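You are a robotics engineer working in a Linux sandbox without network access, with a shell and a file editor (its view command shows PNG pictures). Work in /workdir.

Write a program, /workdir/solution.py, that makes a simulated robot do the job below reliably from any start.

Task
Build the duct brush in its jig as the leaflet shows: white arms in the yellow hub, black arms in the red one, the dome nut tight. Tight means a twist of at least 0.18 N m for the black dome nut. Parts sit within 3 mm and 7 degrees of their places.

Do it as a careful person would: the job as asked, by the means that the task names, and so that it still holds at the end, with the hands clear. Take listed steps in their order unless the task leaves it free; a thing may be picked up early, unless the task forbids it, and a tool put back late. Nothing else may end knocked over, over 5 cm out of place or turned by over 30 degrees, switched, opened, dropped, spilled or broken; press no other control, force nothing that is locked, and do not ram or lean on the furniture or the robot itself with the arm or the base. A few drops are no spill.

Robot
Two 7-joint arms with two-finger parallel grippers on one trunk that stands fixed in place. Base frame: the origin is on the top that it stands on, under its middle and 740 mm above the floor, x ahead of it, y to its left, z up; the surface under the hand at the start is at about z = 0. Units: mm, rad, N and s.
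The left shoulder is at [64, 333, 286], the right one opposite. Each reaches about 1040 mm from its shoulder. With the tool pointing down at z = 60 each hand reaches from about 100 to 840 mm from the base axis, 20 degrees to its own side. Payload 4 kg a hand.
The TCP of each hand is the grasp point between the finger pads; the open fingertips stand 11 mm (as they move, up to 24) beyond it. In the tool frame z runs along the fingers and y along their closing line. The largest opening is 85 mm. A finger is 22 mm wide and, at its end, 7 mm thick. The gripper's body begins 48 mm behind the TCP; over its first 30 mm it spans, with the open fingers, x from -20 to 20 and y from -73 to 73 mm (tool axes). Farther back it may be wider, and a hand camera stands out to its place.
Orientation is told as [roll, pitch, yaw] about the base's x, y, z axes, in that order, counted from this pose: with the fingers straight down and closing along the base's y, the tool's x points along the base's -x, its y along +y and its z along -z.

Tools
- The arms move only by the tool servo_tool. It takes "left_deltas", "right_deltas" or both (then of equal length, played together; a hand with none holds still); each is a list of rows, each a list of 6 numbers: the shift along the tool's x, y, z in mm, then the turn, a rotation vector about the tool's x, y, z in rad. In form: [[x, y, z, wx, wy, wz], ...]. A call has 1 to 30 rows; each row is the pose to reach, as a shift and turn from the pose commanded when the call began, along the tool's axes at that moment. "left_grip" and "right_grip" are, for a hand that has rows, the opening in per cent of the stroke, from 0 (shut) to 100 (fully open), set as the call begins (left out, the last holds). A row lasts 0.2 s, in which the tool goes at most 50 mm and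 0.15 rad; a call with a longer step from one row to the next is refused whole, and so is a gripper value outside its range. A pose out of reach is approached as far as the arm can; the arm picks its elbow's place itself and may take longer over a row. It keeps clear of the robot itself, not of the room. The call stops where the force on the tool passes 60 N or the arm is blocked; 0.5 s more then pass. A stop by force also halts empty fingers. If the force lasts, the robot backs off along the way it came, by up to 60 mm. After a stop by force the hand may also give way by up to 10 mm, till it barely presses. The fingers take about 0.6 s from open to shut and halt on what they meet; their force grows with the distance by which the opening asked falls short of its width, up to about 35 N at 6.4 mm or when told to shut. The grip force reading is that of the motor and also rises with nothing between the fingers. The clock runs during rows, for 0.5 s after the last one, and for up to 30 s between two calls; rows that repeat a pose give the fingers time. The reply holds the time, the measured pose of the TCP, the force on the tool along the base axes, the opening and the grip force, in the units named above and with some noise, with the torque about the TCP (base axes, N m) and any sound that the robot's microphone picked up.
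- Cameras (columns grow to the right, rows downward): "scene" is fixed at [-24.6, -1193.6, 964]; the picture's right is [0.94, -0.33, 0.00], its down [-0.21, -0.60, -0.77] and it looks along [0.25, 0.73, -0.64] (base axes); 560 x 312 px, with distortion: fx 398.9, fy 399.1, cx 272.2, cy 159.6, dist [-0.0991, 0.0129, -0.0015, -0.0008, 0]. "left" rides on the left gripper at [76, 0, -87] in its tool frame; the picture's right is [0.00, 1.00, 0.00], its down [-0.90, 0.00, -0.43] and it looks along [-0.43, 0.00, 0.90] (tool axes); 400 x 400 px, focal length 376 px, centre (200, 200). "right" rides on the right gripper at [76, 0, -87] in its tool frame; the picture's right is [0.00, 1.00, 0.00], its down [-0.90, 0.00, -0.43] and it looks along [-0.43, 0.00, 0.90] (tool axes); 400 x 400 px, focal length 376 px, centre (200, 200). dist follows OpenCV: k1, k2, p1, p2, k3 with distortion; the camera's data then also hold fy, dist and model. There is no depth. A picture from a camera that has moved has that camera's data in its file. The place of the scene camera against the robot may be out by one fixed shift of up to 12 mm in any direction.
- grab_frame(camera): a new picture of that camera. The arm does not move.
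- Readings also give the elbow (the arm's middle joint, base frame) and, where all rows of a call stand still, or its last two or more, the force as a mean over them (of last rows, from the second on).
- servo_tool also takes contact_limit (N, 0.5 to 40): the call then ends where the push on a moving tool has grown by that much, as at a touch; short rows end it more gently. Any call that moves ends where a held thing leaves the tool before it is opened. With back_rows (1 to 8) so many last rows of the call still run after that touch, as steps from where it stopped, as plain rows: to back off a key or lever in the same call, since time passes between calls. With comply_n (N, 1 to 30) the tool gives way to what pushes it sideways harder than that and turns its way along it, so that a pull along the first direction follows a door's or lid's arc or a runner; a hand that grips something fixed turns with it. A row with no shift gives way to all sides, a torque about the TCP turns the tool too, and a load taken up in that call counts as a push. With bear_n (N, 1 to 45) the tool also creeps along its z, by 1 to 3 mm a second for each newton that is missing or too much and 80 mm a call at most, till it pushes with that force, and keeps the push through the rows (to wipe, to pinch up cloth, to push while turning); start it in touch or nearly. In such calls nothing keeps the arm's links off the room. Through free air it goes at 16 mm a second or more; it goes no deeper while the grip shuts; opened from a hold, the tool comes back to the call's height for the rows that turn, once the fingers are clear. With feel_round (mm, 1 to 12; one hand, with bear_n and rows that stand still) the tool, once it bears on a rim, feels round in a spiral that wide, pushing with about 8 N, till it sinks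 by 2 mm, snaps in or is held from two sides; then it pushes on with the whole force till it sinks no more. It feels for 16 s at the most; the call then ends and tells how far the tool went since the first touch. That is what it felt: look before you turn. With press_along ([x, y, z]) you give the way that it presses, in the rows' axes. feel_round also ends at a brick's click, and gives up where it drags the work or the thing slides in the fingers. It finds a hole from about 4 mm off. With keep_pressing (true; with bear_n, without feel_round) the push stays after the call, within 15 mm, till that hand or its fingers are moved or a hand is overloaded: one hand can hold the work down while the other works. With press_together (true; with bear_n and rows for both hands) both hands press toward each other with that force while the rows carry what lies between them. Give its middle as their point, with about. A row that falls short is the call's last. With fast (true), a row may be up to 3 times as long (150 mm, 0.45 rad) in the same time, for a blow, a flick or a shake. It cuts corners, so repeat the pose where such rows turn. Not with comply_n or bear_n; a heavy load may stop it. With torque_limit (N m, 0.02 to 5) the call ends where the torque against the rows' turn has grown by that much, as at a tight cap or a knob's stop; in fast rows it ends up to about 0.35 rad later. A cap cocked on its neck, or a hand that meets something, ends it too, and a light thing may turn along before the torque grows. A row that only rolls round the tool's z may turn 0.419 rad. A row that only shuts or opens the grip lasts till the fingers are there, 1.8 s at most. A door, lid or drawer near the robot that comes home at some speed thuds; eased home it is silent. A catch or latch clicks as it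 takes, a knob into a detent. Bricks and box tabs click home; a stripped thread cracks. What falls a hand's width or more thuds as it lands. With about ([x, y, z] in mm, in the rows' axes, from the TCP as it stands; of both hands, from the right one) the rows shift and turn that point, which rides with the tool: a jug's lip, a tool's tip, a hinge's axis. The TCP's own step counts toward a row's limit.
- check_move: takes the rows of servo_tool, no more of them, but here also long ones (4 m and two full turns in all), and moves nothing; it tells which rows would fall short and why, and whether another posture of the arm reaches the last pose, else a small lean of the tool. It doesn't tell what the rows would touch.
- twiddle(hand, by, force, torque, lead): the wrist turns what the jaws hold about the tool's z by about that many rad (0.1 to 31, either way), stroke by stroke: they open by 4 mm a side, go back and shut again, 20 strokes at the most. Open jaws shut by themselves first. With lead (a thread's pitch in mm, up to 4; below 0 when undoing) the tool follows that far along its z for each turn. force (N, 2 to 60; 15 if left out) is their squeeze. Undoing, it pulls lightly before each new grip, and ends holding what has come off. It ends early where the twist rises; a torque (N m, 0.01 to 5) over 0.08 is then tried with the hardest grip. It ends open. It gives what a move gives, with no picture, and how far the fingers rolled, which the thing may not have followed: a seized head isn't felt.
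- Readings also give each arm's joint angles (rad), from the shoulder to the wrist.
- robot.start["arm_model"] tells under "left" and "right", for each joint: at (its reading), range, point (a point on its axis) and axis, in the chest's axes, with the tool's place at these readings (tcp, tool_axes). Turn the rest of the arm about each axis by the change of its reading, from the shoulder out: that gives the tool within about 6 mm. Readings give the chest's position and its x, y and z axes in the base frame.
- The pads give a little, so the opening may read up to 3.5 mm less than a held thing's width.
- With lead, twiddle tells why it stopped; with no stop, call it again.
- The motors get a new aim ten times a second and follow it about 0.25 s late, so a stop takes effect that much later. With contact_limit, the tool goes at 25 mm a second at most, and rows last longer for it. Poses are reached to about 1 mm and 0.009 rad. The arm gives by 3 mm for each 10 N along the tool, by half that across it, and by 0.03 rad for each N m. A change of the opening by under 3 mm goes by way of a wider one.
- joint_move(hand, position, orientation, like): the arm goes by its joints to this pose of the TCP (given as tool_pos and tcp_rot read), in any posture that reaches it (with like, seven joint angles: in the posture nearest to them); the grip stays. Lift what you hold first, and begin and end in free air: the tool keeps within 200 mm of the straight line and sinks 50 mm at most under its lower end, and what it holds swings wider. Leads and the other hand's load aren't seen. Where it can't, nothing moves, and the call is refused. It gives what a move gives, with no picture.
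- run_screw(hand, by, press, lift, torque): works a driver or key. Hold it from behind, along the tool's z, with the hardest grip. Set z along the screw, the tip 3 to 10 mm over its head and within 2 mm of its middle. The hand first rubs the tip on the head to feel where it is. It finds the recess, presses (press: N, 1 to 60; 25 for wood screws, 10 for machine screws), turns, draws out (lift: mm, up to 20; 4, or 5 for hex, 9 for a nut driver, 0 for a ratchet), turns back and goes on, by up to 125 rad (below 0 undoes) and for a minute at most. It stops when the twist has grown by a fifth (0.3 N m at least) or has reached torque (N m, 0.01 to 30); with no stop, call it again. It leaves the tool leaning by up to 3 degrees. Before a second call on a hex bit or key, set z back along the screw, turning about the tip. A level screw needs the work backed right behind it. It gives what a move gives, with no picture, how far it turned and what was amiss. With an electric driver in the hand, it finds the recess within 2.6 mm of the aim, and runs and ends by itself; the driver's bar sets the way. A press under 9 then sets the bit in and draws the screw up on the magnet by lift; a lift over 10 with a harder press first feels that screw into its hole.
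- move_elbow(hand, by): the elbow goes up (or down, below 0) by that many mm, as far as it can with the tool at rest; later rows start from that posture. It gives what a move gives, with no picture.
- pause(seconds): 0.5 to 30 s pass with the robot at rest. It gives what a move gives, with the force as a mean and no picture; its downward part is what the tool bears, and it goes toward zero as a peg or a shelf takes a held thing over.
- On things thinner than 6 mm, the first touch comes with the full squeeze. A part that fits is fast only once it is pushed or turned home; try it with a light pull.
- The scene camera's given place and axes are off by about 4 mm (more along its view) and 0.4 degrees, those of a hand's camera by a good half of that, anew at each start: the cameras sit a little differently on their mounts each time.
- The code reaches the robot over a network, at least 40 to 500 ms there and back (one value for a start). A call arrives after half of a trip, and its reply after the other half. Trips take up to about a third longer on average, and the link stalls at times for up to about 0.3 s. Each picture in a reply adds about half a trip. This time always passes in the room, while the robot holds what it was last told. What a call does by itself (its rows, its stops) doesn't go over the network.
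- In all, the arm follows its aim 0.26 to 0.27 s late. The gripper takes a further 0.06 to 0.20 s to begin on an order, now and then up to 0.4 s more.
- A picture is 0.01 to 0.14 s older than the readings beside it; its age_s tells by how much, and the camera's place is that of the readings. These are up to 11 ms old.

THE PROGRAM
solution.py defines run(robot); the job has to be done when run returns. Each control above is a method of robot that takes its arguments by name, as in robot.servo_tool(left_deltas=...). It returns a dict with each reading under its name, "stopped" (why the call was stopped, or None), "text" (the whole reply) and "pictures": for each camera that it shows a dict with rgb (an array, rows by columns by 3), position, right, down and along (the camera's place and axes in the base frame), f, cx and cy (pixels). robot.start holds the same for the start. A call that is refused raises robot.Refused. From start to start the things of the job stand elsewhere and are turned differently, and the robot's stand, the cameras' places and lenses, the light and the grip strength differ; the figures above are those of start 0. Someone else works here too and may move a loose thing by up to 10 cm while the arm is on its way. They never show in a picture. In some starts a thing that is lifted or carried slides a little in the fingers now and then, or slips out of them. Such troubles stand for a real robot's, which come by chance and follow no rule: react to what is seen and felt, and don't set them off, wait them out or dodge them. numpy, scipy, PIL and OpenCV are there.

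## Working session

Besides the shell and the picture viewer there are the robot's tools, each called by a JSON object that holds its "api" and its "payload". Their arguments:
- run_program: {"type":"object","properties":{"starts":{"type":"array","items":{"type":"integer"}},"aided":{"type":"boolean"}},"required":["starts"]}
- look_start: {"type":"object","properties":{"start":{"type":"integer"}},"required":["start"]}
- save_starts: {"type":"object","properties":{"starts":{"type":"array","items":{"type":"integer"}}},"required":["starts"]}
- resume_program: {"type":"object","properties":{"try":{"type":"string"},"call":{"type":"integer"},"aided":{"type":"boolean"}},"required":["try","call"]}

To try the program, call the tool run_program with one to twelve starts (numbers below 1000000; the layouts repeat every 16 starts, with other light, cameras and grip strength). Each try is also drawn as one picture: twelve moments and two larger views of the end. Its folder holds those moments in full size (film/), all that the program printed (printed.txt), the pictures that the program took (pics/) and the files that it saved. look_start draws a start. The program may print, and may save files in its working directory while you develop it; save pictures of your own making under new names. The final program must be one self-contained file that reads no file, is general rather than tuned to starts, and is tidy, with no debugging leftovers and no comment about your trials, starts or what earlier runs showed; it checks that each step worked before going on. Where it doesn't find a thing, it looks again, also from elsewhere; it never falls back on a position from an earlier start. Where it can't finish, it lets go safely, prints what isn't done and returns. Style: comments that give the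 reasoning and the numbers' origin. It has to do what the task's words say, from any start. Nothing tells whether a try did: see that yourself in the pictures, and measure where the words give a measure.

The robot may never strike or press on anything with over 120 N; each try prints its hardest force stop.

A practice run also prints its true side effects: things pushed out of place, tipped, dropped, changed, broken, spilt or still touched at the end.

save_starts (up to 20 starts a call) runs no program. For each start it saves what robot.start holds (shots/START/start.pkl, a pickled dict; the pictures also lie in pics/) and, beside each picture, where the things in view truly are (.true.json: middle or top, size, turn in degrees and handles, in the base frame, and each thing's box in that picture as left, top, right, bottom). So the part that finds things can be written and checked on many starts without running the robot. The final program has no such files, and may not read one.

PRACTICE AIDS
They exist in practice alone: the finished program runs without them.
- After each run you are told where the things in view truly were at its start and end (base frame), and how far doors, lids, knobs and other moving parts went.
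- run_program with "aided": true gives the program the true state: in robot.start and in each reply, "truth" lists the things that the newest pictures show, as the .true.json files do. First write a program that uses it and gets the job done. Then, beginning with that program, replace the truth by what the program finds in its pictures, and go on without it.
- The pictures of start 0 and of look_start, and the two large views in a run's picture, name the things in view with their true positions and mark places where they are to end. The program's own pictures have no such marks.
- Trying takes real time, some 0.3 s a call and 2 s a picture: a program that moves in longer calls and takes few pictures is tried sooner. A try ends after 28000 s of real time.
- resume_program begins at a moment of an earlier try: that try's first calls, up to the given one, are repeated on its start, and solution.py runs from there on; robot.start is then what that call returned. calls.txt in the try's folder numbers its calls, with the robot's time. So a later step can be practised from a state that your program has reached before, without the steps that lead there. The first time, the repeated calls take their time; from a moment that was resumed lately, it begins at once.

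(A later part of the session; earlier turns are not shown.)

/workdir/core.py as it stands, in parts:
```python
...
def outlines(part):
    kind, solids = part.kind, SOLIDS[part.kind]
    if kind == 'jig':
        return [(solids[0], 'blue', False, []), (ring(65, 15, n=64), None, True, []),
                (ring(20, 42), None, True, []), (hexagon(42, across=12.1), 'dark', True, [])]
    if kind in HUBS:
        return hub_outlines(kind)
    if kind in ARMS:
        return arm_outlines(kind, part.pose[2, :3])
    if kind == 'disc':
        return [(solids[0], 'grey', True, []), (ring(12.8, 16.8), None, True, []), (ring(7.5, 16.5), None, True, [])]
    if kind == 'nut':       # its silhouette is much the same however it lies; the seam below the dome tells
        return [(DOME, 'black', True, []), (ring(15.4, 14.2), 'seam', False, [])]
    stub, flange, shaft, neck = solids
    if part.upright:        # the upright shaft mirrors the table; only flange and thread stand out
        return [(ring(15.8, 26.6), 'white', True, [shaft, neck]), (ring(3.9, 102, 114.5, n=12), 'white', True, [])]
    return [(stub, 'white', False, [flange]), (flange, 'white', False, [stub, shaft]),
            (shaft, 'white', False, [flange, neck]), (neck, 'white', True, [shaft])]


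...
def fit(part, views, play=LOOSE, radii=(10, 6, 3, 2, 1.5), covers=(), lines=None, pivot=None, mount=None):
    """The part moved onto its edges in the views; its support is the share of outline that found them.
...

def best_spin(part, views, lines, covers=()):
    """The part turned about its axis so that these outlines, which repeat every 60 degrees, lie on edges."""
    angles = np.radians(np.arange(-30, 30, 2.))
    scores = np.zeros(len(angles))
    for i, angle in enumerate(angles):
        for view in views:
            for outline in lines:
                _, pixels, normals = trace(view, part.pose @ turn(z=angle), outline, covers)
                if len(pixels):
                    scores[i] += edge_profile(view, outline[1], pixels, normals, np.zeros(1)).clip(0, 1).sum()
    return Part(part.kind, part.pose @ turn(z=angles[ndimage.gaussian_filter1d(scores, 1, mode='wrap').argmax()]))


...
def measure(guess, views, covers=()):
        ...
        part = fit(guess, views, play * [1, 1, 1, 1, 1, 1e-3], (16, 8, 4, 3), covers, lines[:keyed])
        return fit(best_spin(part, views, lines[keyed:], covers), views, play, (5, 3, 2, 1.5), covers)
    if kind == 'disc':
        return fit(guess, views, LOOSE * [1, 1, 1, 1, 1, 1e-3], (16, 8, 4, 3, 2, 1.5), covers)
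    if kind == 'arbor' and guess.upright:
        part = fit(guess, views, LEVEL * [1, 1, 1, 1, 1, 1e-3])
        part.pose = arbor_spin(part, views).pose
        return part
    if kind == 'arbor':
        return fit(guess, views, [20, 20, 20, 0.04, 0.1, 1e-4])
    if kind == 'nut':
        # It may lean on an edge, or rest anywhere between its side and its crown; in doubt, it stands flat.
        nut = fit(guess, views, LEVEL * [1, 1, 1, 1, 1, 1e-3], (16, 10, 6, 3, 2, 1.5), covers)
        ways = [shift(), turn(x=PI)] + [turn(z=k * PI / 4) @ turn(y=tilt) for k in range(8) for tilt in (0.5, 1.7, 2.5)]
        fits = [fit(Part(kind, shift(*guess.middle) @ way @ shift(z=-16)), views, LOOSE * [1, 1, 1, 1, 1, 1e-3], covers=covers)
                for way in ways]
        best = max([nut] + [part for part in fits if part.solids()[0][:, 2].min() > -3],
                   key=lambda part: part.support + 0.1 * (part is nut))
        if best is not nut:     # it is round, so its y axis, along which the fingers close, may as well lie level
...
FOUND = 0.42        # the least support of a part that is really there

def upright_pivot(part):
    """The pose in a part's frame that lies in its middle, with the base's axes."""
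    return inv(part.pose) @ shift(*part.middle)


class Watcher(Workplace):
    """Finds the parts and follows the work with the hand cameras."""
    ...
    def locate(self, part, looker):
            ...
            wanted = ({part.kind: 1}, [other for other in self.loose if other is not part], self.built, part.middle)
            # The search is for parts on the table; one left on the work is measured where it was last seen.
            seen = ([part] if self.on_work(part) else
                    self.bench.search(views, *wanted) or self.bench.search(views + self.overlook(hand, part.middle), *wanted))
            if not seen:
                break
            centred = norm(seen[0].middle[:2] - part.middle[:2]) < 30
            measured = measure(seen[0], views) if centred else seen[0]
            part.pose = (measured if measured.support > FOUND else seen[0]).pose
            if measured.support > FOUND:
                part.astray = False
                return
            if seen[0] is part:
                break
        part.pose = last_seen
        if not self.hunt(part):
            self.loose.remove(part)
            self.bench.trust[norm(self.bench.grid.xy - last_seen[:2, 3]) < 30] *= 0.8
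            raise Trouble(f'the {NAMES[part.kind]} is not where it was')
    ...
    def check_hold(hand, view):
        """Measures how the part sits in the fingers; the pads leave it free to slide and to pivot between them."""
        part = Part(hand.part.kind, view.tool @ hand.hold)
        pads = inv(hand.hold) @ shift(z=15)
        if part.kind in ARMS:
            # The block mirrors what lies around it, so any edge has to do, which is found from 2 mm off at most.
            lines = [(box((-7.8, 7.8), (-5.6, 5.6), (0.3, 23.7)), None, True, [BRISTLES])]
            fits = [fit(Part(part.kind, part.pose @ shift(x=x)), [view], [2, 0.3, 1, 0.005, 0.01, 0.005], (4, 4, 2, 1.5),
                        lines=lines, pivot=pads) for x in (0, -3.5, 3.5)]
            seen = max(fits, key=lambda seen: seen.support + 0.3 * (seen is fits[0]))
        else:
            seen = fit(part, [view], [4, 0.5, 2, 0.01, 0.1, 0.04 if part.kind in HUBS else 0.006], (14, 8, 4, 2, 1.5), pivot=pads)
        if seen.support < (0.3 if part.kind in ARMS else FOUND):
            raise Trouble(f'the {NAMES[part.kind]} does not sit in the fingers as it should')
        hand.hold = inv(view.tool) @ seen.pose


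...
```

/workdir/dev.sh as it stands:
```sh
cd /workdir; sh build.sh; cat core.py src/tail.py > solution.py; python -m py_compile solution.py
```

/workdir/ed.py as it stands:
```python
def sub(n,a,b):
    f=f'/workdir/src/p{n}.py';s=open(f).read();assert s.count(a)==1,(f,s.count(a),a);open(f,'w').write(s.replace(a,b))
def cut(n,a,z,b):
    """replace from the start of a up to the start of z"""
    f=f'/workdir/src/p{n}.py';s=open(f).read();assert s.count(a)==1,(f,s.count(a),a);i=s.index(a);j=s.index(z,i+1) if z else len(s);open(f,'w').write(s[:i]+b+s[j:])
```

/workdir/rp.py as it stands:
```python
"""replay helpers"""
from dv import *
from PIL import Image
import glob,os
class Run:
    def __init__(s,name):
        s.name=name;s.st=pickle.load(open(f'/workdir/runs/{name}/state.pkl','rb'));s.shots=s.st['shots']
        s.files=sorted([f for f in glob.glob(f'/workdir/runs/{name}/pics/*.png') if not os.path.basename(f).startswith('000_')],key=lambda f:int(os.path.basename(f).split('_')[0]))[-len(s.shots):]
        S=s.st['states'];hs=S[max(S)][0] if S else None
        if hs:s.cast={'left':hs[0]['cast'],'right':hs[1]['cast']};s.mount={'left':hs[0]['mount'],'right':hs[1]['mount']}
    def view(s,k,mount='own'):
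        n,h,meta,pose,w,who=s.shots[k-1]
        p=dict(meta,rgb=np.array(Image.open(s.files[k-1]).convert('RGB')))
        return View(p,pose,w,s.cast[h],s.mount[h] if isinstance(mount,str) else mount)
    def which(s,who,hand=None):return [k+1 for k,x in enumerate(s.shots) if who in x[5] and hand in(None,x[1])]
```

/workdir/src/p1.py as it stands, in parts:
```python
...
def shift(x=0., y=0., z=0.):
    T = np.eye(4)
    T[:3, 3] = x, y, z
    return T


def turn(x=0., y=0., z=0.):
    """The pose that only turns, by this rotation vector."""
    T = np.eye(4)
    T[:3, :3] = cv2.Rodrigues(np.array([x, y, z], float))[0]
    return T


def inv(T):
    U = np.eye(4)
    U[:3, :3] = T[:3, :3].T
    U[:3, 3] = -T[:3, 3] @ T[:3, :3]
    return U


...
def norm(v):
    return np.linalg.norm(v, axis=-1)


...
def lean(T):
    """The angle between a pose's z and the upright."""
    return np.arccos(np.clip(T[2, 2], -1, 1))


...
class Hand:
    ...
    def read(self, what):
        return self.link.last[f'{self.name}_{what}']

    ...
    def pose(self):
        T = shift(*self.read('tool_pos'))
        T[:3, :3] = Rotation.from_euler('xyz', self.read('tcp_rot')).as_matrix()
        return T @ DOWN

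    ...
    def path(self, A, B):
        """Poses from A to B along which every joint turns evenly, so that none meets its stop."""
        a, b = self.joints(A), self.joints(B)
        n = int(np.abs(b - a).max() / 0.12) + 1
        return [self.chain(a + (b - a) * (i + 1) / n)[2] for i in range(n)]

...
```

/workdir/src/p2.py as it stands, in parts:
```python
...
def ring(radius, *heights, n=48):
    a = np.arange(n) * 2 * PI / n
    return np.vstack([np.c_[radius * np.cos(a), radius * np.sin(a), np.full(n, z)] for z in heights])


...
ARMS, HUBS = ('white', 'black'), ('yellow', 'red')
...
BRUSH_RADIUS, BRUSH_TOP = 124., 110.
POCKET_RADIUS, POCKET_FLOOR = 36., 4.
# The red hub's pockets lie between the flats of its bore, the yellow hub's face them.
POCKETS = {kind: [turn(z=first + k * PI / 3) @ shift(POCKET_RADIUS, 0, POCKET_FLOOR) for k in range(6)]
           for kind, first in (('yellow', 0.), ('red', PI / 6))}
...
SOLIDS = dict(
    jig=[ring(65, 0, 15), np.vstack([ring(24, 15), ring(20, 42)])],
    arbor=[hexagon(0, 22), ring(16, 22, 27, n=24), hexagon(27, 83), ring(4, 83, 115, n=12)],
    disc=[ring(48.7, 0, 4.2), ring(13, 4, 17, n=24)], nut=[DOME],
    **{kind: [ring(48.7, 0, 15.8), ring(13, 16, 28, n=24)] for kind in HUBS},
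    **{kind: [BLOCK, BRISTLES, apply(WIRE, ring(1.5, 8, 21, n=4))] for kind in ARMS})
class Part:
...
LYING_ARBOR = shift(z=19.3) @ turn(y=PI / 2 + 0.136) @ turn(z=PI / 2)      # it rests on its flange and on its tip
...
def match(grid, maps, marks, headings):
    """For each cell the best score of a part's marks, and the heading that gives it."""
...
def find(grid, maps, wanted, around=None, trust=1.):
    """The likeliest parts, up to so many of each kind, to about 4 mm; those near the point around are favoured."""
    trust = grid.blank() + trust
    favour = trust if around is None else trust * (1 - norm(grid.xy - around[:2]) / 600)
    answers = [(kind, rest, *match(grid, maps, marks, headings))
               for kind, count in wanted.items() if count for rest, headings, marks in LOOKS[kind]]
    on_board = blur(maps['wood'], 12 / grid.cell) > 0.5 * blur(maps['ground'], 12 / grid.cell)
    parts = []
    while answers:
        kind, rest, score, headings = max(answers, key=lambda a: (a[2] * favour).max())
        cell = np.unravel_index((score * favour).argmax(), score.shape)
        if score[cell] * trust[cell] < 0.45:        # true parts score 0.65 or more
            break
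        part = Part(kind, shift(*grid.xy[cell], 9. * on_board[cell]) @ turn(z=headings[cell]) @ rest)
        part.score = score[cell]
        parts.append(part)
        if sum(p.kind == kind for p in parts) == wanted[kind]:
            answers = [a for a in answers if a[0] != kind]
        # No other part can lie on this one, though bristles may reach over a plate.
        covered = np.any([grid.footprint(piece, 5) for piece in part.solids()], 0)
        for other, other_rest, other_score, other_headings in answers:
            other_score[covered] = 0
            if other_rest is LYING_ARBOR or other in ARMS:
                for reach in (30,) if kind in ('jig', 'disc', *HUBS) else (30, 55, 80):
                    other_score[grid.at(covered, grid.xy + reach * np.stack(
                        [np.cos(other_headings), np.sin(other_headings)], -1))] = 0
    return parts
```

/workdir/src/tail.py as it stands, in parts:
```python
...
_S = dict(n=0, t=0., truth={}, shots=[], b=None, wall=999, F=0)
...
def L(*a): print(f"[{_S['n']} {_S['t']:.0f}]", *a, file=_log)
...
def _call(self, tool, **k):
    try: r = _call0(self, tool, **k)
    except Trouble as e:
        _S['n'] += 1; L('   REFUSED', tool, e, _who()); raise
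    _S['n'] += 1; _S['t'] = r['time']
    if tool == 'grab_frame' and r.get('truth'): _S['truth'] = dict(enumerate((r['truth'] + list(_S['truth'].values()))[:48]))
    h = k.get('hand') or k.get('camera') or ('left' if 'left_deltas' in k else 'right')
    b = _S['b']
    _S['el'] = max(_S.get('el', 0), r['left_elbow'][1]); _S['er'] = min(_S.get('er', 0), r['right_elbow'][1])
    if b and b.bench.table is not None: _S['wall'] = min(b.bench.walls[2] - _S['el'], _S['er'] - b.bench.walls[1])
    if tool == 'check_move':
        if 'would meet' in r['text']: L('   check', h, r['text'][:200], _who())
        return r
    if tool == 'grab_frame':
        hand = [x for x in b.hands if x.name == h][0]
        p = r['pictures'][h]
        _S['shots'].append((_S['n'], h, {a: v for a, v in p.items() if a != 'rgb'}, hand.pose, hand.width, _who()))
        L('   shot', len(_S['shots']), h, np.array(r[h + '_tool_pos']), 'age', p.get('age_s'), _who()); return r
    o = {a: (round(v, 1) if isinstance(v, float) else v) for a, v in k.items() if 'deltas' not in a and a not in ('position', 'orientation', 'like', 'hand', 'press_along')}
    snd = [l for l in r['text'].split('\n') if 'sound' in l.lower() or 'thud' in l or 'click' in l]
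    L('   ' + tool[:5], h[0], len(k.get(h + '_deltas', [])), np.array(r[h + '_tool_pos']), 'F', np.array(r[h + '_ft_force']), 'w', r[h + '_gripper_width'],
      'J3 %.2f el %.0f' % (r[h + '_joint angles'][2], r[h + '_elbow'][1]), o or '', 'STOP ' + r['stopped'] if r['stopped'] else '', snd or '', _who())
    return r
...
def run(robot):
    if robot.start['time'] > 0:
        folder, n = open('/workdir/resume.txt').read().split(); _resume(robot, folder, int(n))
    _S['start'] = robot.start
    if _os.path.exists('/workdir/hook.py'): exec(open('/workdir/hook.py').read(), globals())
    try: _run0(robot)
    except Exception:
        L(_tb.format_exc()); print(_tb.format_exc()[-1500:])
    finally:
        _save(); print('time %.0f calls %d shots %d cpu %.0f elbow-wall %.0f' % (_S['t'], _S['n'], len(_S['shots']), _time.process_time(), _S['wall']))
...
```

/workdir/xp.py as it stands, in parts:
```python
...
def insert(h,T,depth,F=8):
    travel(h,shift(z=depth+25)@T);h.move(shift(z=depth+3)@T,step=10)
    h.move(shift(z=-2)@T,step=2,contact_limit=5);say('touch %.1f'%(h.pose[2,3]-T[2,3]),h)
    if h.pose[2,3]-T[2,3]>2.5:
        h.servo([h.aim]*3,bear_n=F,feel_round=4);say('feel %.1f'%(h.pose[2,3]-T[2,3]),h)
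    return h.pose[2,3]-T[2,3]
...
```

```bash
cd /workdir && cat > v/arbhold.py <<'EOF'
import sys;sys.path.insert(0,'/workdir')
from rp import *
import re
stub,flange,shaft,neck=SOLIDS['arbor']
top=(ring(15.8,26.6),'white',True,[shaft,neck]);thread=(ring(3.9,102,114.5,n=12),'white',True,[])
V=dict(old=[top,thread],sil=[(flange,'white',True,[shaft,neck]),thread],both=[top,(flange,'white',True,[shaft,neck]),thread],
   stub=[top,(stub,'white',True,[flange]),thread],shaft=[top,(shaft,'white',True,[flange,neck]),thread])
for f in sorted(glob.glob('/workdir/runs/0[12]*_start*/log.txt')):
    name=f.split('/')[-2]
    if int(name[:3])<17: continue
    R=None;shot=None
    for l in open(f):
        m=re.match(r'\[\d+ \d+\]\s+shot (\d+)',l)
        if m: shot=int(m[1])
        m=re.match(r'\[(\d+) \d+\]\s+fit check_hold\S* arbor \[(.*?)\] yaw (\S+) lean (\S+) sup (\S+) moved \[(.*?)\]\s+\| TRUE yaw (\S+) tilt (\S+) d \[(.*?)\]',l)
        if not m: continue
        try: R=R or Run(name); v=R.view(shot)
        except Exception as e: continue
        mid=np.array(m[2].split(),float);mv=np.array(m[6].split(),float);d=np.array(m[9].split(),float)
        true=mid-d;nom=mid-mv
        # yaw: a flat faces the finger
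        y=v.tool[:3,1];yaw=np.arctan2(y[1],y[0])
        p=Part('arbor',shift(*nom)@turn(z=yaw)@shift(z=-57.5))
        pads=inv(p.pose)@v.tool@shift(z=15);out=''
        for lab,lines in V.items():
            for pl in (0.1,0.04):
                if lab!='old' and pl!=0.1: continue
                s=fit(p,[v],[4,0.5,2,0.01,pl,0.006],(14,8,4,2,1.5),pivot=pads,lines=lines)
                foot=s.pose[:2,3]-true[:2]
                out+=f' | {lab} {norm(foot):4.1f} {np.degrees(lean(s.pose)):4.1f} {s.support:.2f}'
        print(name,m[1],'%2.0f'%np.degrees(np.arccos(-v.tool[2,2])),out)
EOF
OMP_NUM_THREADS=1 python v/arbhold.py
```

```text
017_start0 130  0  | old  1.0  1.6 0.56 | old  1.0  1.6 0.58 | sil  2.4  2.6 0.59 | both  1.1  2.6 0.60 | stub  1.0  1.6 0.56 | shaft  1.1  1.6 0.42
017_start1 174  0  | old  1.3  0.5 0.89 | old  1.2  0.4 0.91 | sil  1.6  1.6 0.88 | both  1.1  0.6 0.84 | stub  1.3  0.5 0.89 | shaft  1.3  0.5 0.89
017_start12 104  0  | old  1.4  1.1 0.78 | old  1.4  1.0 0.77 | sil  2.9  1.3 0.73 | both  1.4  1.1 0.76 | stub  1.4  1.1 0.78 | shaft  1.4  1.0 0.78
017_start13 132  0  | old  1.8  1.3 0.69 | old  1.8  1.3 0.71 | sil  4.1  2.0 0.61 | both  2.2  1.5 0.75 | stub  1.8  1.3 0.69 | shaft  1.8  1.2 0.46
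017_start14 98  0  | old  1.4  1.3 0.67 | old  1.4  1.3 0.73 | sil  3.2  2.2 0.67 | both  1.7  2.0 0.66 | stub  1.4  1.3 0.67 | shaft  1.4  1.4 0.43
017_start2 137  0  | old  0.8  0.3 0.85 | old  0.8  0.3 0.84 | sil  3.5  0.8 0.82 | both  1.0  0.1 0.81 | stub  0.8  0.3 0.85 | shaft  0.8  0.3 0.85
017_start3 119  0  | old  1.0  0.5 0.96 | old  1.0  0.5 0.94 | sil  1.8  1.7 0.92 | both  0.7  0.9 0.88 | stub  1.0  0.5 0.96 | shaft  1.0  0.5 0.96
017_start5 158  0  | old  0.7  1.1 0.97 | old  0.7  1.0 0.93 | sil  1.9  0.5 0.95 | both  0.7  0.0 0.84 | stub  0.7  1.1 0.95 | shaft  1.2  1.9 0.64
017_start6 119 17  | old  1.3  1.6 0.98 | old  0.9  0.6 0.98 | sil  1.4  2.6 0.95 | both  3.4  4.3 0.80 | stub  0.9  0.5 0.68 | shaft  1.4  2.0 0.65
017_start7 107  0  | old  1.2  0.9 0.67 | old  1.2  1.0 0.67 | sil  1.8  1.6 0.69 | both  1.0  1.3 0.73 | stub  1.2  0.9 0.67 | shaft  1.2  0.9 0.69
017_start8 110  0  | old  0.3  1.3 0.66 | old  0.3  1.3 0.66 | sil  2.9  1.5 0.68 | both  1.1  1.2 0.72 | stub  0.3  1.3 0.66 | shaft  0.4  1.3 0.46
017_start9 127  0  | old  1.1  1.7 0.65 | old  1.0  1.6 0.70 | sil  2.4  2.4 0.66 | both  1.1  2.6 0.62 | stub  1.1  1.7 0.65 | shaft  1.1  1.7 0.53
019_start10 116  0  | old  0.5  1.1 0.84 | old  0.7  0.4 0.90 | sil  1.9  0.7 0.86 | both  1.0  0.6 0.84 | stub  0.5  1.1 0.84 | shaft  0.5  1.1 0.84
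019_start11 117  0  | old  0.8  0.2 0.70 | old  0.6  0.5 0.70 | sil  3.0  0.3 0.86 | both  1.2  1.0 0.68 | stub  0.8  0.2 0.70 | shaft  0.8  0.2 0.47
019_start12 105  0  | old  1.4  0.9 0.69 | old  1.5  0.8 0.69 | sil  2.4  1.1 0.67 | both  1.3  1.1 0.77 | stub  1.4  0.9 0.69 | shaft  1.4  0.9 0.69
019_start15 121  0  | old  0.9  1.4 0.71 | old  0.9  1.4 0.75 | sil  2.1  1.8 0.67 | both  0.7  1.6 0.74 | stub  0.9  1.4 0.71 | shaft  0.9  1.4 0.50
019_start3 118  0  | old  0.9  1.3 0.67 | old  1.0  1.3 0.72 | sil  2.0  1.9 0.63 | both  0.6  1.4 0.70 | stub  0.9  1.3 0.67 | shaft  1.0  1.3 0.68
019_start4 114  0  | old  0.6  0.3 0.89 | old  0.6  0.3 0.89 | sil  2.7  1.5 0.84 | both  0.7  0.5 0.80 | stub  0.6  0.3 0.87 | shaft  0.6  0.3 0.89
020_start1 515  0  | old  2.5  2.0 0.91 | old  2.4  1.7 0.90 | sil  0.9  0.7 0.75 | both  1.5  1.8 0.67 | stub  2.5  2.0 0.91 | shaft  2.5  2.0 0.53
020_start10 137  0  | old  0.8  0.2 0.86 | old  0.8  0.2 0.87 | sil  3.3  1.1 0.83 | both  1.0  0.2 0.76 | stub  0.8  0.2 0.86 | shaft  0.8  0.2 0.86
020_start12 106  0  | old  1.4  1.4 0.82 | old  1.4  1.3 0.79 | sil  3.3  2.0 0.71 | both  1.6  1.8 0.81 | stub  1.4  1.4 0.82 | shaft  1.4  1.4 0.58
020_start18 145  0  | old  1.4  0.7 0.60 | old  1.3  0.8 0.62 | sil  1.4  1.2 0.64 | both  1.1  0.9 0.58 | stub  1.4  0.7 0.60 | shaft  1.4  0.7 0.40
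020_start29 234 46  | old  5.1 10.1 0.70 | old  1.5  1.9 0.58 | sil  1.1  1.1 0.89 | both  1.2  0.5 0.87 | stub  5.6 10.3 0.59 | shaft  4.3  9.9 0.75
020_start4 123  0  | old  1.8  1.1 0.73 | old  1.8  1.0 0.72 | sil  1.1  0.3 0.70 | both  0.8  0.8 0.70 | stub  1.8  1.1 0.73 | shaft  1.9  1.2 0.81
020_start7 99  0  | old  1.4  0.4 0.82 | old  1.4  0.4 0.81 | sil  1.5  1.6 0.80 | both  1.3  0.6 0.70 | stub  1.4  0.4 0.82 | shaft  1.4  0.4 0.82
```

```bash
cd /workdir && python - <<'EOF'
from ed import *
sub(3,"""    return [(stub, 'white', False, [flange]), (flange, 'white', False, [stub, shaft]),
            (shaft, 'white', False, [flange, neck]), (neck, 'white', True, [shaft])]""",
"""    return [(stub, 'white', True, [flange]), (flange, 'white', True, [stub, shaft]),
            (shaft, 'white', True, [flange, neck]), (neck, 'white', True, [shaft])]""")
sub(3,"""    if kind == 'arbor':
        return fit(guess, views, [20, 20, 20, 0.04, 0.1, 1e-4])
""","""    if kind == 'arbor':     # lying free, it rests on the table or on a board; its even shaft hides a shift along it
        ways = [shift(z=level + LYING_ARBOR[2, 3] - guess.pose[2, 3]) @ guess.pose @ shift(z=along)
                for level, along in product((0, BOARD), (0, -6, 6))]
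        fits = [fit(Part(kind, way), views, [20, 20, 0.5, 0.005, 0.005, 0.1], pivot=upright_pivot(guess)) for way in ways]
        return max(fits, key=lambda part: part.support)
""")
sub(5,'''def upright_pivot(part):
    """The pose in a part's frame that lies in its middle, with the base's axes."""
    return inv(part.pose) @ shift(*part.middle)


''','')
sub(3,'''def best_spin(''','''def upright_pivot(part):
    """The pose in a part's frame that lies in its middle, with the base's axes."""
    return inv(part.pose) @ shift(*part.middle)


def best_spin(''')
sub(2,"9. * on_board[cell]","BOARD * on_board[cell]")
sub(2,"POCKET_RADIUS, POCKET_FLOOR = 36., 4.\n","POCKET_RADIUS, POCKET_FLOOR = 36., 4.\nBOARD = 9.      # the thickness of the two boards on which most parts lie\n")
sub(5,"""            part.pose = (measured if measured.support > FOUND else seen[0]).pose
            if measured.support > FOUND:
""","""            # The arbor's outlines are so few and short that they find some edges even at a wrong pose.
            sure = measured.support > FOUND + 0.1 * (part.kind == 'arbor')
            part.pose = (measured if sure else seen[0]).pose
            if sure:
""")
sub(5,"""            seen = fit(part, [view], [4, 0.5, 2, 0.01, 0.1, 0.04 if part.kind in HUBS else 0.006], (14, 8, 4, 2, 1.5), pivot=pads)
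""","""            play = [4, 0.5, 2, 0.01, 0.04 if part.kind == 'arbor' else 0.1, 0.04 if part.kind in HUBS else 0.006]
            seen = fit(part, [view], play, (14, 8, 4, 2, 1.5), pivot=pads)
""")
s=open('src/tail.py').read()
s=s.replace("    _S['n'] += 1; _S['t'] = r['time']\n","    _S['n'] += 1; _S['t'] = r['time']\n    if r['time'] > _S.get('cap', 4500): raise KeyboardInterrupt('cap')\n")
s=s.replace("    except Exception:\n        L(_tb","    except (Exception, KeyboardInterrupt):\n        L(_tb")
open('src/tail.py','w').write(s)
EOF
grep -h "measure arbor" runs/01[79]*/log.txt | cut -c1-170; sh dev.sh; rm -f hook.py; (OMP_NUM_THREADS=1 timeout 560 python v/plan.py 0 1 2 3 4 5 6 7 > v/pl_a.txt 2>&1 &  OMP_NUM_THREADS=1 timeout 560 python v/plan.py 8 9 10 11 12 13 14 15 > v/pl_b.txt 2>&1; wait); cat v/pl_a.txt v/pl_b.txt
```

```text
[122 244]   measure arbor [389.3 142.5  65.8] yaw 20.0 lean 0.0 sup 0.86 moved [ 6.3  0.5 -0.7]  | TRUE yaw -100.0 tilt 0 d [ 1.3 -0.5 -1.2]
[166 375]   measure arbor [596.9 283.   57.3] yaw -8.0 lean 0.0 sup 0.90 moved [-0.1 -1.  -0.2]  | TRUE yaw 51.0 tilt 0 d [ 0.9 -1.  -0.7]
[95 247]   measure arbor [141.8  24.   57.3] yaw 0.0 lean 0.0 sup 0.90 moved [ 0.8 -0.5 -0.2]  | TRUE yaw -60.0 tilt 0 d [-0.2  0.  -0.7]
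[124 295]   measure arbor [499.3  64.8  66.1] yaw -4.0 lean 0.0 sup 0.96 moved [ 6.3  2.8 -0.4]  | TRUE yaw 175.0 tilt 0 d [-0.7 -1.2 -0.9]
[91 208]   measure arbor [409.9 433.   66.7] yaw 4.0 lean 0.0 sup 0.83 moved [5.9 3.5 0.2]  | TRUE yaw 1.0 tilt 0 d [-0.1 -0.  -0.3]
[129 288]   measure arbor [577.8 320.9  57.3] yaw 8.0 lean 0.0 sup 0.84 moved [ 0.3 -1.1 -0.2]  | TRUE yaw -56.0 tilt 0 d [-1.2  0.9 -0.7]
[112 271]   measure arbor [460.6 237.2  66. ] yaw 12.0 lean 0.0 sup 0.83 moved [ 6.1 -2.8 -0.5]  | TRUE yaw 71.0 tilt 0 d [ 0.6 -0.8 -1. ]
[150 366]   measure arbor [385.3 630.9  57.8] yaw -22.0 lean 0.0 sup 0.85 moved [ 1.8 -1.6  0.3]  | TRUE yaw 96.0 tilt 0 d [-0.7  0.9 -0.2]
[105 251]   measure arbor [130.5 264.3  57. ] yaw -16.0 lean 0.0 sup 0.82 moved [ 1.  -0.2 -0.5]  | TRUE yaw 44.0 tilt 0 d [ 0.5  0.3 -1. ]
[100 225]   measure arbor [428.9 154.6  65.8] yaw -12.0 lean 0.0 sup 0.96 moved [ 2.9 -5.4 -0.7]  | TRUE yaw -133.0 tilt 0 d [ 0.9 -0.4 -1.2]
[101 263]   measure arbor [216.1 176.1  57.5] yaw 28.0 lean 0.0 sup 0.82 moved [ 0.6  1.6 -0. ]  | TRUE yaw -153.0 tilt 0 d [ 0.1  0.1 -0.5]
[118 294]   measure arbor [299.1 353.1  66.1] yaw -0.0 lean 0.0 sup 0.79 moved [ 6.1  3.6 -0.4]  | TRUE yaw -121.0 tilt 0 d [ 1.1  0.1 -0.9]
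[109 254]   measure arbor [386.9 378.7  66.1] yaw 20.0 lean 0.0 sup 0.90 moved [ 6.4  3.2 -0.4]  | TRUE yaw -161.0 tilt 0 d [-0.1  0.7 -0.9]
[109 222]   measure arbor [348.8 120.8  57.2] yaw -26.0 lean 0.0 sup 0.83 moved [ 1.8  0.3 -0.3]  | TRUE yaw 95.0 tilt 0 d [-1.2  0.8 -0.8]
[96 248]   measure arbor [141.7  24.1  56.8] yaw 0.0 lean 0.0 sup 0.91 moved [ 0.7 -0.4 -0.7]  | TRUE yaw -60.0 tilt 0 d [-0.3  0.1 -1.2]
[114 271]   measure arbor [370.6 290.2  57.2] yaw 8.0 lean 0.0 sup 0.94 moved [ 1.6 -0.3 -0.3]  | TRUE yaw 68.0 tilt 0 d [ 0.6 -0.8 -0.8]
[111 268]   measure arbor [460.7 237.1  66.6] yaw 10.0 lean 0.0 sup 0.86 moved [ 6.2 -3.9  9.1]  | TRUE yaw 71.0 tilt 0 d [ 0.7 -0.9 -0.4]
[95 229]   measure arbor [538.3 316.9  11.1] yaw 154.1 lean 97.7 sup 0.54 moved [-2.   1.3 -0.4]  | TRUE yaw 153.0 tilt 98 d [ 0.3 -0.1  0.1]
0 cpu 35 sim 1083 wall 97 j3 1.6 swings 12 lim 0.06 Lwhi*1.0 >aside[480,280] Lbla*0.3 >aside[600,160] Larb Ryel Rwhi*1.0 Lwhi Rwhi Rwhi >aside[240,120] Rwhi Rwhi Rwhi Lbla >aside[400,140] Lwhi Rred*0.3 >aside[ 320,-640] Rred Lbla Rbla*0.6 >aside[ 260,-340] Lbla Rbla Rbla Rbla Lbla Rdis Rnut
1 cpu 30 sim 1088 wall 163 j3 1.1 swings 15 lim 0.06 Larb Lyel*0.3 >aside[280,320] Ryel Rwhi*1.0 Lwhi Rwhi Lwhi >aside[460,300] Lwhi Lwhi*0.3 >aside[340,340] Rwhi Lwhi*0.6 >aside[280,300] Rwhi Rbla >aside[200,160] Lwhi Lred Rbla Lbla Rbla Lbla Lbla Lbla Rdis Lnut*0.3 >aside[260,340] Rnut
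2 cpu 21 sim 1004 wall 196 j3 1.7 swings 6 lim 0.14 Rwhi*0.6 >aside[ 360,-560] Larb Ryel Rwhi Rwhi Rwhi Rwhi Rbla >aside[440,  0] Lwhi Lbla >aside[360, 40] Lbla >aside[ 280,-300] Rwhi Rred*0.3 >aside[ 380,-580] Rred Lbla >aside[400,180] Lbla Lbla Lbla Lbla Lbla Rbla Rdis Rnut
3 cpu 27 sim 984 wall 96 j3 1.6 swings 11 lim 0.07 Rwhi*1.0 >aside[580, 60] Rbla*1.0 >aside[400,100] Larb Ryel Lwhi Rwhi Rwhi Lwhi Lwhi Lbla >aside[580, 60] Rwhi Rred Rbla*0.3 >aside[ 340,-660] Rbla Rbla Rbla*0.6 >aside[ 300,-640] Rbla Rbla Rbla Rbla*0.3 >aside[ 300,-640] Rbla Rdis Lnut
4 cpu 23 sim 1037 wall 80 j3 1.3 swings 8 lim 0.09 Ljig JIG->[ 378,-178] Larb*1.0 Rarb Ryel Rwhi Rwhi Rwhi Rwhi Lbla >aside[ 200,-120] Lwhi*1.0 Rwhi Rbla*0.3 >aside[ 380,-640] Rbla*0.3 >aside[ 460,-640] Rwhi Rred Lbla Rbla Lbla Lbla*0.3 >aside[220,-80] Lbla Rbla Rbla Rdis Rnut
5 cpu 25 sim 1083 wall 263 j3 1.1 swings 11 lim 0.16 Lwhi*1.0 Rwhi >aside[ 360,-140] Rbla*1.0 >aside[ 300,-240] Larb Lyel*0.3 >aside[420,600] Lyel Rwhi Rwhi Lwhi Lwhi Rwhi Rbla >aside[ 360,-120] Rbla >aside[200,100] Lwhi Lred Rbla Rbla Lbla Rbla Lbla Lbla Rdis*0.3 >aside[ 380,-220] Ldis Lnut
6 cpu 19 sim 1020 wall 193 j3 1.5 swings 13 lim 0.09 Rarb*1.8 Lyel*0.3 >aside[580,480] Lyel Lwhi Rwhi Lwhi*0.3 >aside[340,320] Rwhi Lwhi Lwhi Rbla >aside[340,280] Lwhi Lred Lbla Lbla Lbla Rbla Lbla Lbla >aside[ 260,-320] Lbla Rdis Lnut*1.0 Rnut
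7 cpu 21 sim 1009 wall 193 j3 1.0 swings 15 lim 0.08 Ljig JIG->[382, 28] Larb Lyel*0.3 >aside[580,400] Lyel Rwhi Rwhi Lwhi Rwhi Rwhi Rbla >aside[200,120] Lwhi Rred*0.3 >aside[ 280,-320] Lred Lbla Rbla Rbla*1.9 Lbla Lbla Rbla*1.0 >aside[ 220,-100] Lbla Lbla Rdis Lnut
8 cpu 29 sim 1064 wall 184 j3 1.3 swings 9 lim 0.10 Ljig JIG->[ 376,-110] Rarb Ryel Rwhi Rwhi Rwhi Rwhi >aside[260,240] Rwhi Lbla >aside[200,-80] Lwhi Lbla >aside[ 300,-320] Lwhi Rred*0.3 >aside[ 400,-540] Rred Lbla Lbla Rbla Lbla Lbla*0.3 >aside[ 260,-360] Lbla Rnut >aside[300, 60] Rbla*0.3 >aside[ 380,-540] Rbla Rdis Rnut
9 cpu 29 sim 1096 wall 138 j3 1.1 swings 13 lim 0.05 Rwhi*1.4 >aside[560,340] Rbla*1.4 >aside[ 460,-440] Larb Lyel*0.3 >aside[280,320] Ryel Lwhi*1.0 Rwhi Lwhi Lwhi Lwhi*0.6 >aside[280,300] Rwhi Lwhi Lbla >aside[ 280,-260] Lwhi*1.5 Rwhi Rred*0.6 >aside[280,300] Rred Lbla Lbla Lbla Lbla Lbla Rbla Rdis Lnut
10 cpu 21 sim 939 wall 235 j3 1.2 swings 7 lim 0.11 Ljig JIG->[376, 38] Larb Lyel*0.3 >aside[280,320] Ryel Rwhi Rwhi Rwhi Lwhi Rwhi >aside[220,140] Rwhi Lwhi Rred*0.3 >aside[ 420,-520] Rred Lbla Lbla Lbla Lbla Lbla Lbla Rdis Lnut
11 cpu 19 sim 961 wall 250 j3 1.0 swings 8 lim 0.17 Lwhi*1.0 >aside[460,240] Larb Lyel*0.3 >aside[500,480] Lyel Rwhi Lwhi Lnut*0.3 >aside[360,220] Rwhi Lwhi*1.0 >aside[560,240] Lwhi Lwhi Lbla >aside[ 200,-180] Lwhi Lred Lbla Lbla Lbla Lbla Rbla Rbla Rdis Rnut
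12 cpu 22 sim 971 wall 106 j3 1.5 swings 14 lim 0.09 Lbla*2.2 >aside[300,160] Larb Lyel Lwhi Rwhi Rwhi Rwhi Rbla*0.3 >aside[ 440,-460] Rwhi*1.0 Lwhi Rwhi Rred*0.3 >aside[420,100] Rred Lbla Rbla Rbla*0.8 >aside[ 340,-680] Rbla Rbla Rbla Rbla Rdis Lnut
13 cpu 30 sim 1079 wall 102 j3 0.9 swings 12 lim 0.08 Rwhi*0.6 >aside[400, 80] Rbla*1.0 >aside[ 460,-420] Rarb Ryel Lwhi Rwhi Rwhi Rwhi Rbla*0.6 >aside[ 360,-660] Rbla >aside[ 260,-660] Rwhi*1.0 >aside[540,200] Lwhi Lbla*0.3 >aside[340, 80] Lwhi Rred Lbla Rbla Rbla Rbla*0.6 >aside[ 380,-520] Rbla Rbla Rbla Rdis*0.3 >aside[ 420,-620] Rdis Rnut*0.3 >aside[200, 80] Rnut
14 cpu 19 sim 904 wall 186 j3 1.2 swings 5 lim 0.08 Larb Lyel Lwhi Rwhi Lwhi*0.6 >aside[280,360] Rwhi Lwhi Lwhi Lwhi*0.6 >aside[280,360] Rwhi Lred Lbla Lbla Lbla Lbla Lbla Rbla*1.0 >aside[ 420,-120] Rbla Rdis Lnut
15 cpu 26 sim 1033 wall 80 j3 1.0 swings 13 lim 0.11 Ljig JIG->[ 378,-122] Lbla*0.3 >aside[580, 60] Larb Ryel Lwhi Lwhi >aside[200,-80] Lwhi Lwhi Rwhi Lwhi Lbla >aside[ 240,-280] Lwhi Rred*0.3 >aside[ 300,-660] Rred Lbla Rbla Rbla Lbla Rbla*0.6 >aside[ 220,-260] Lbla Rbla*0.6 >aside[ 260,-660] Rbla Rdis Rnut
```

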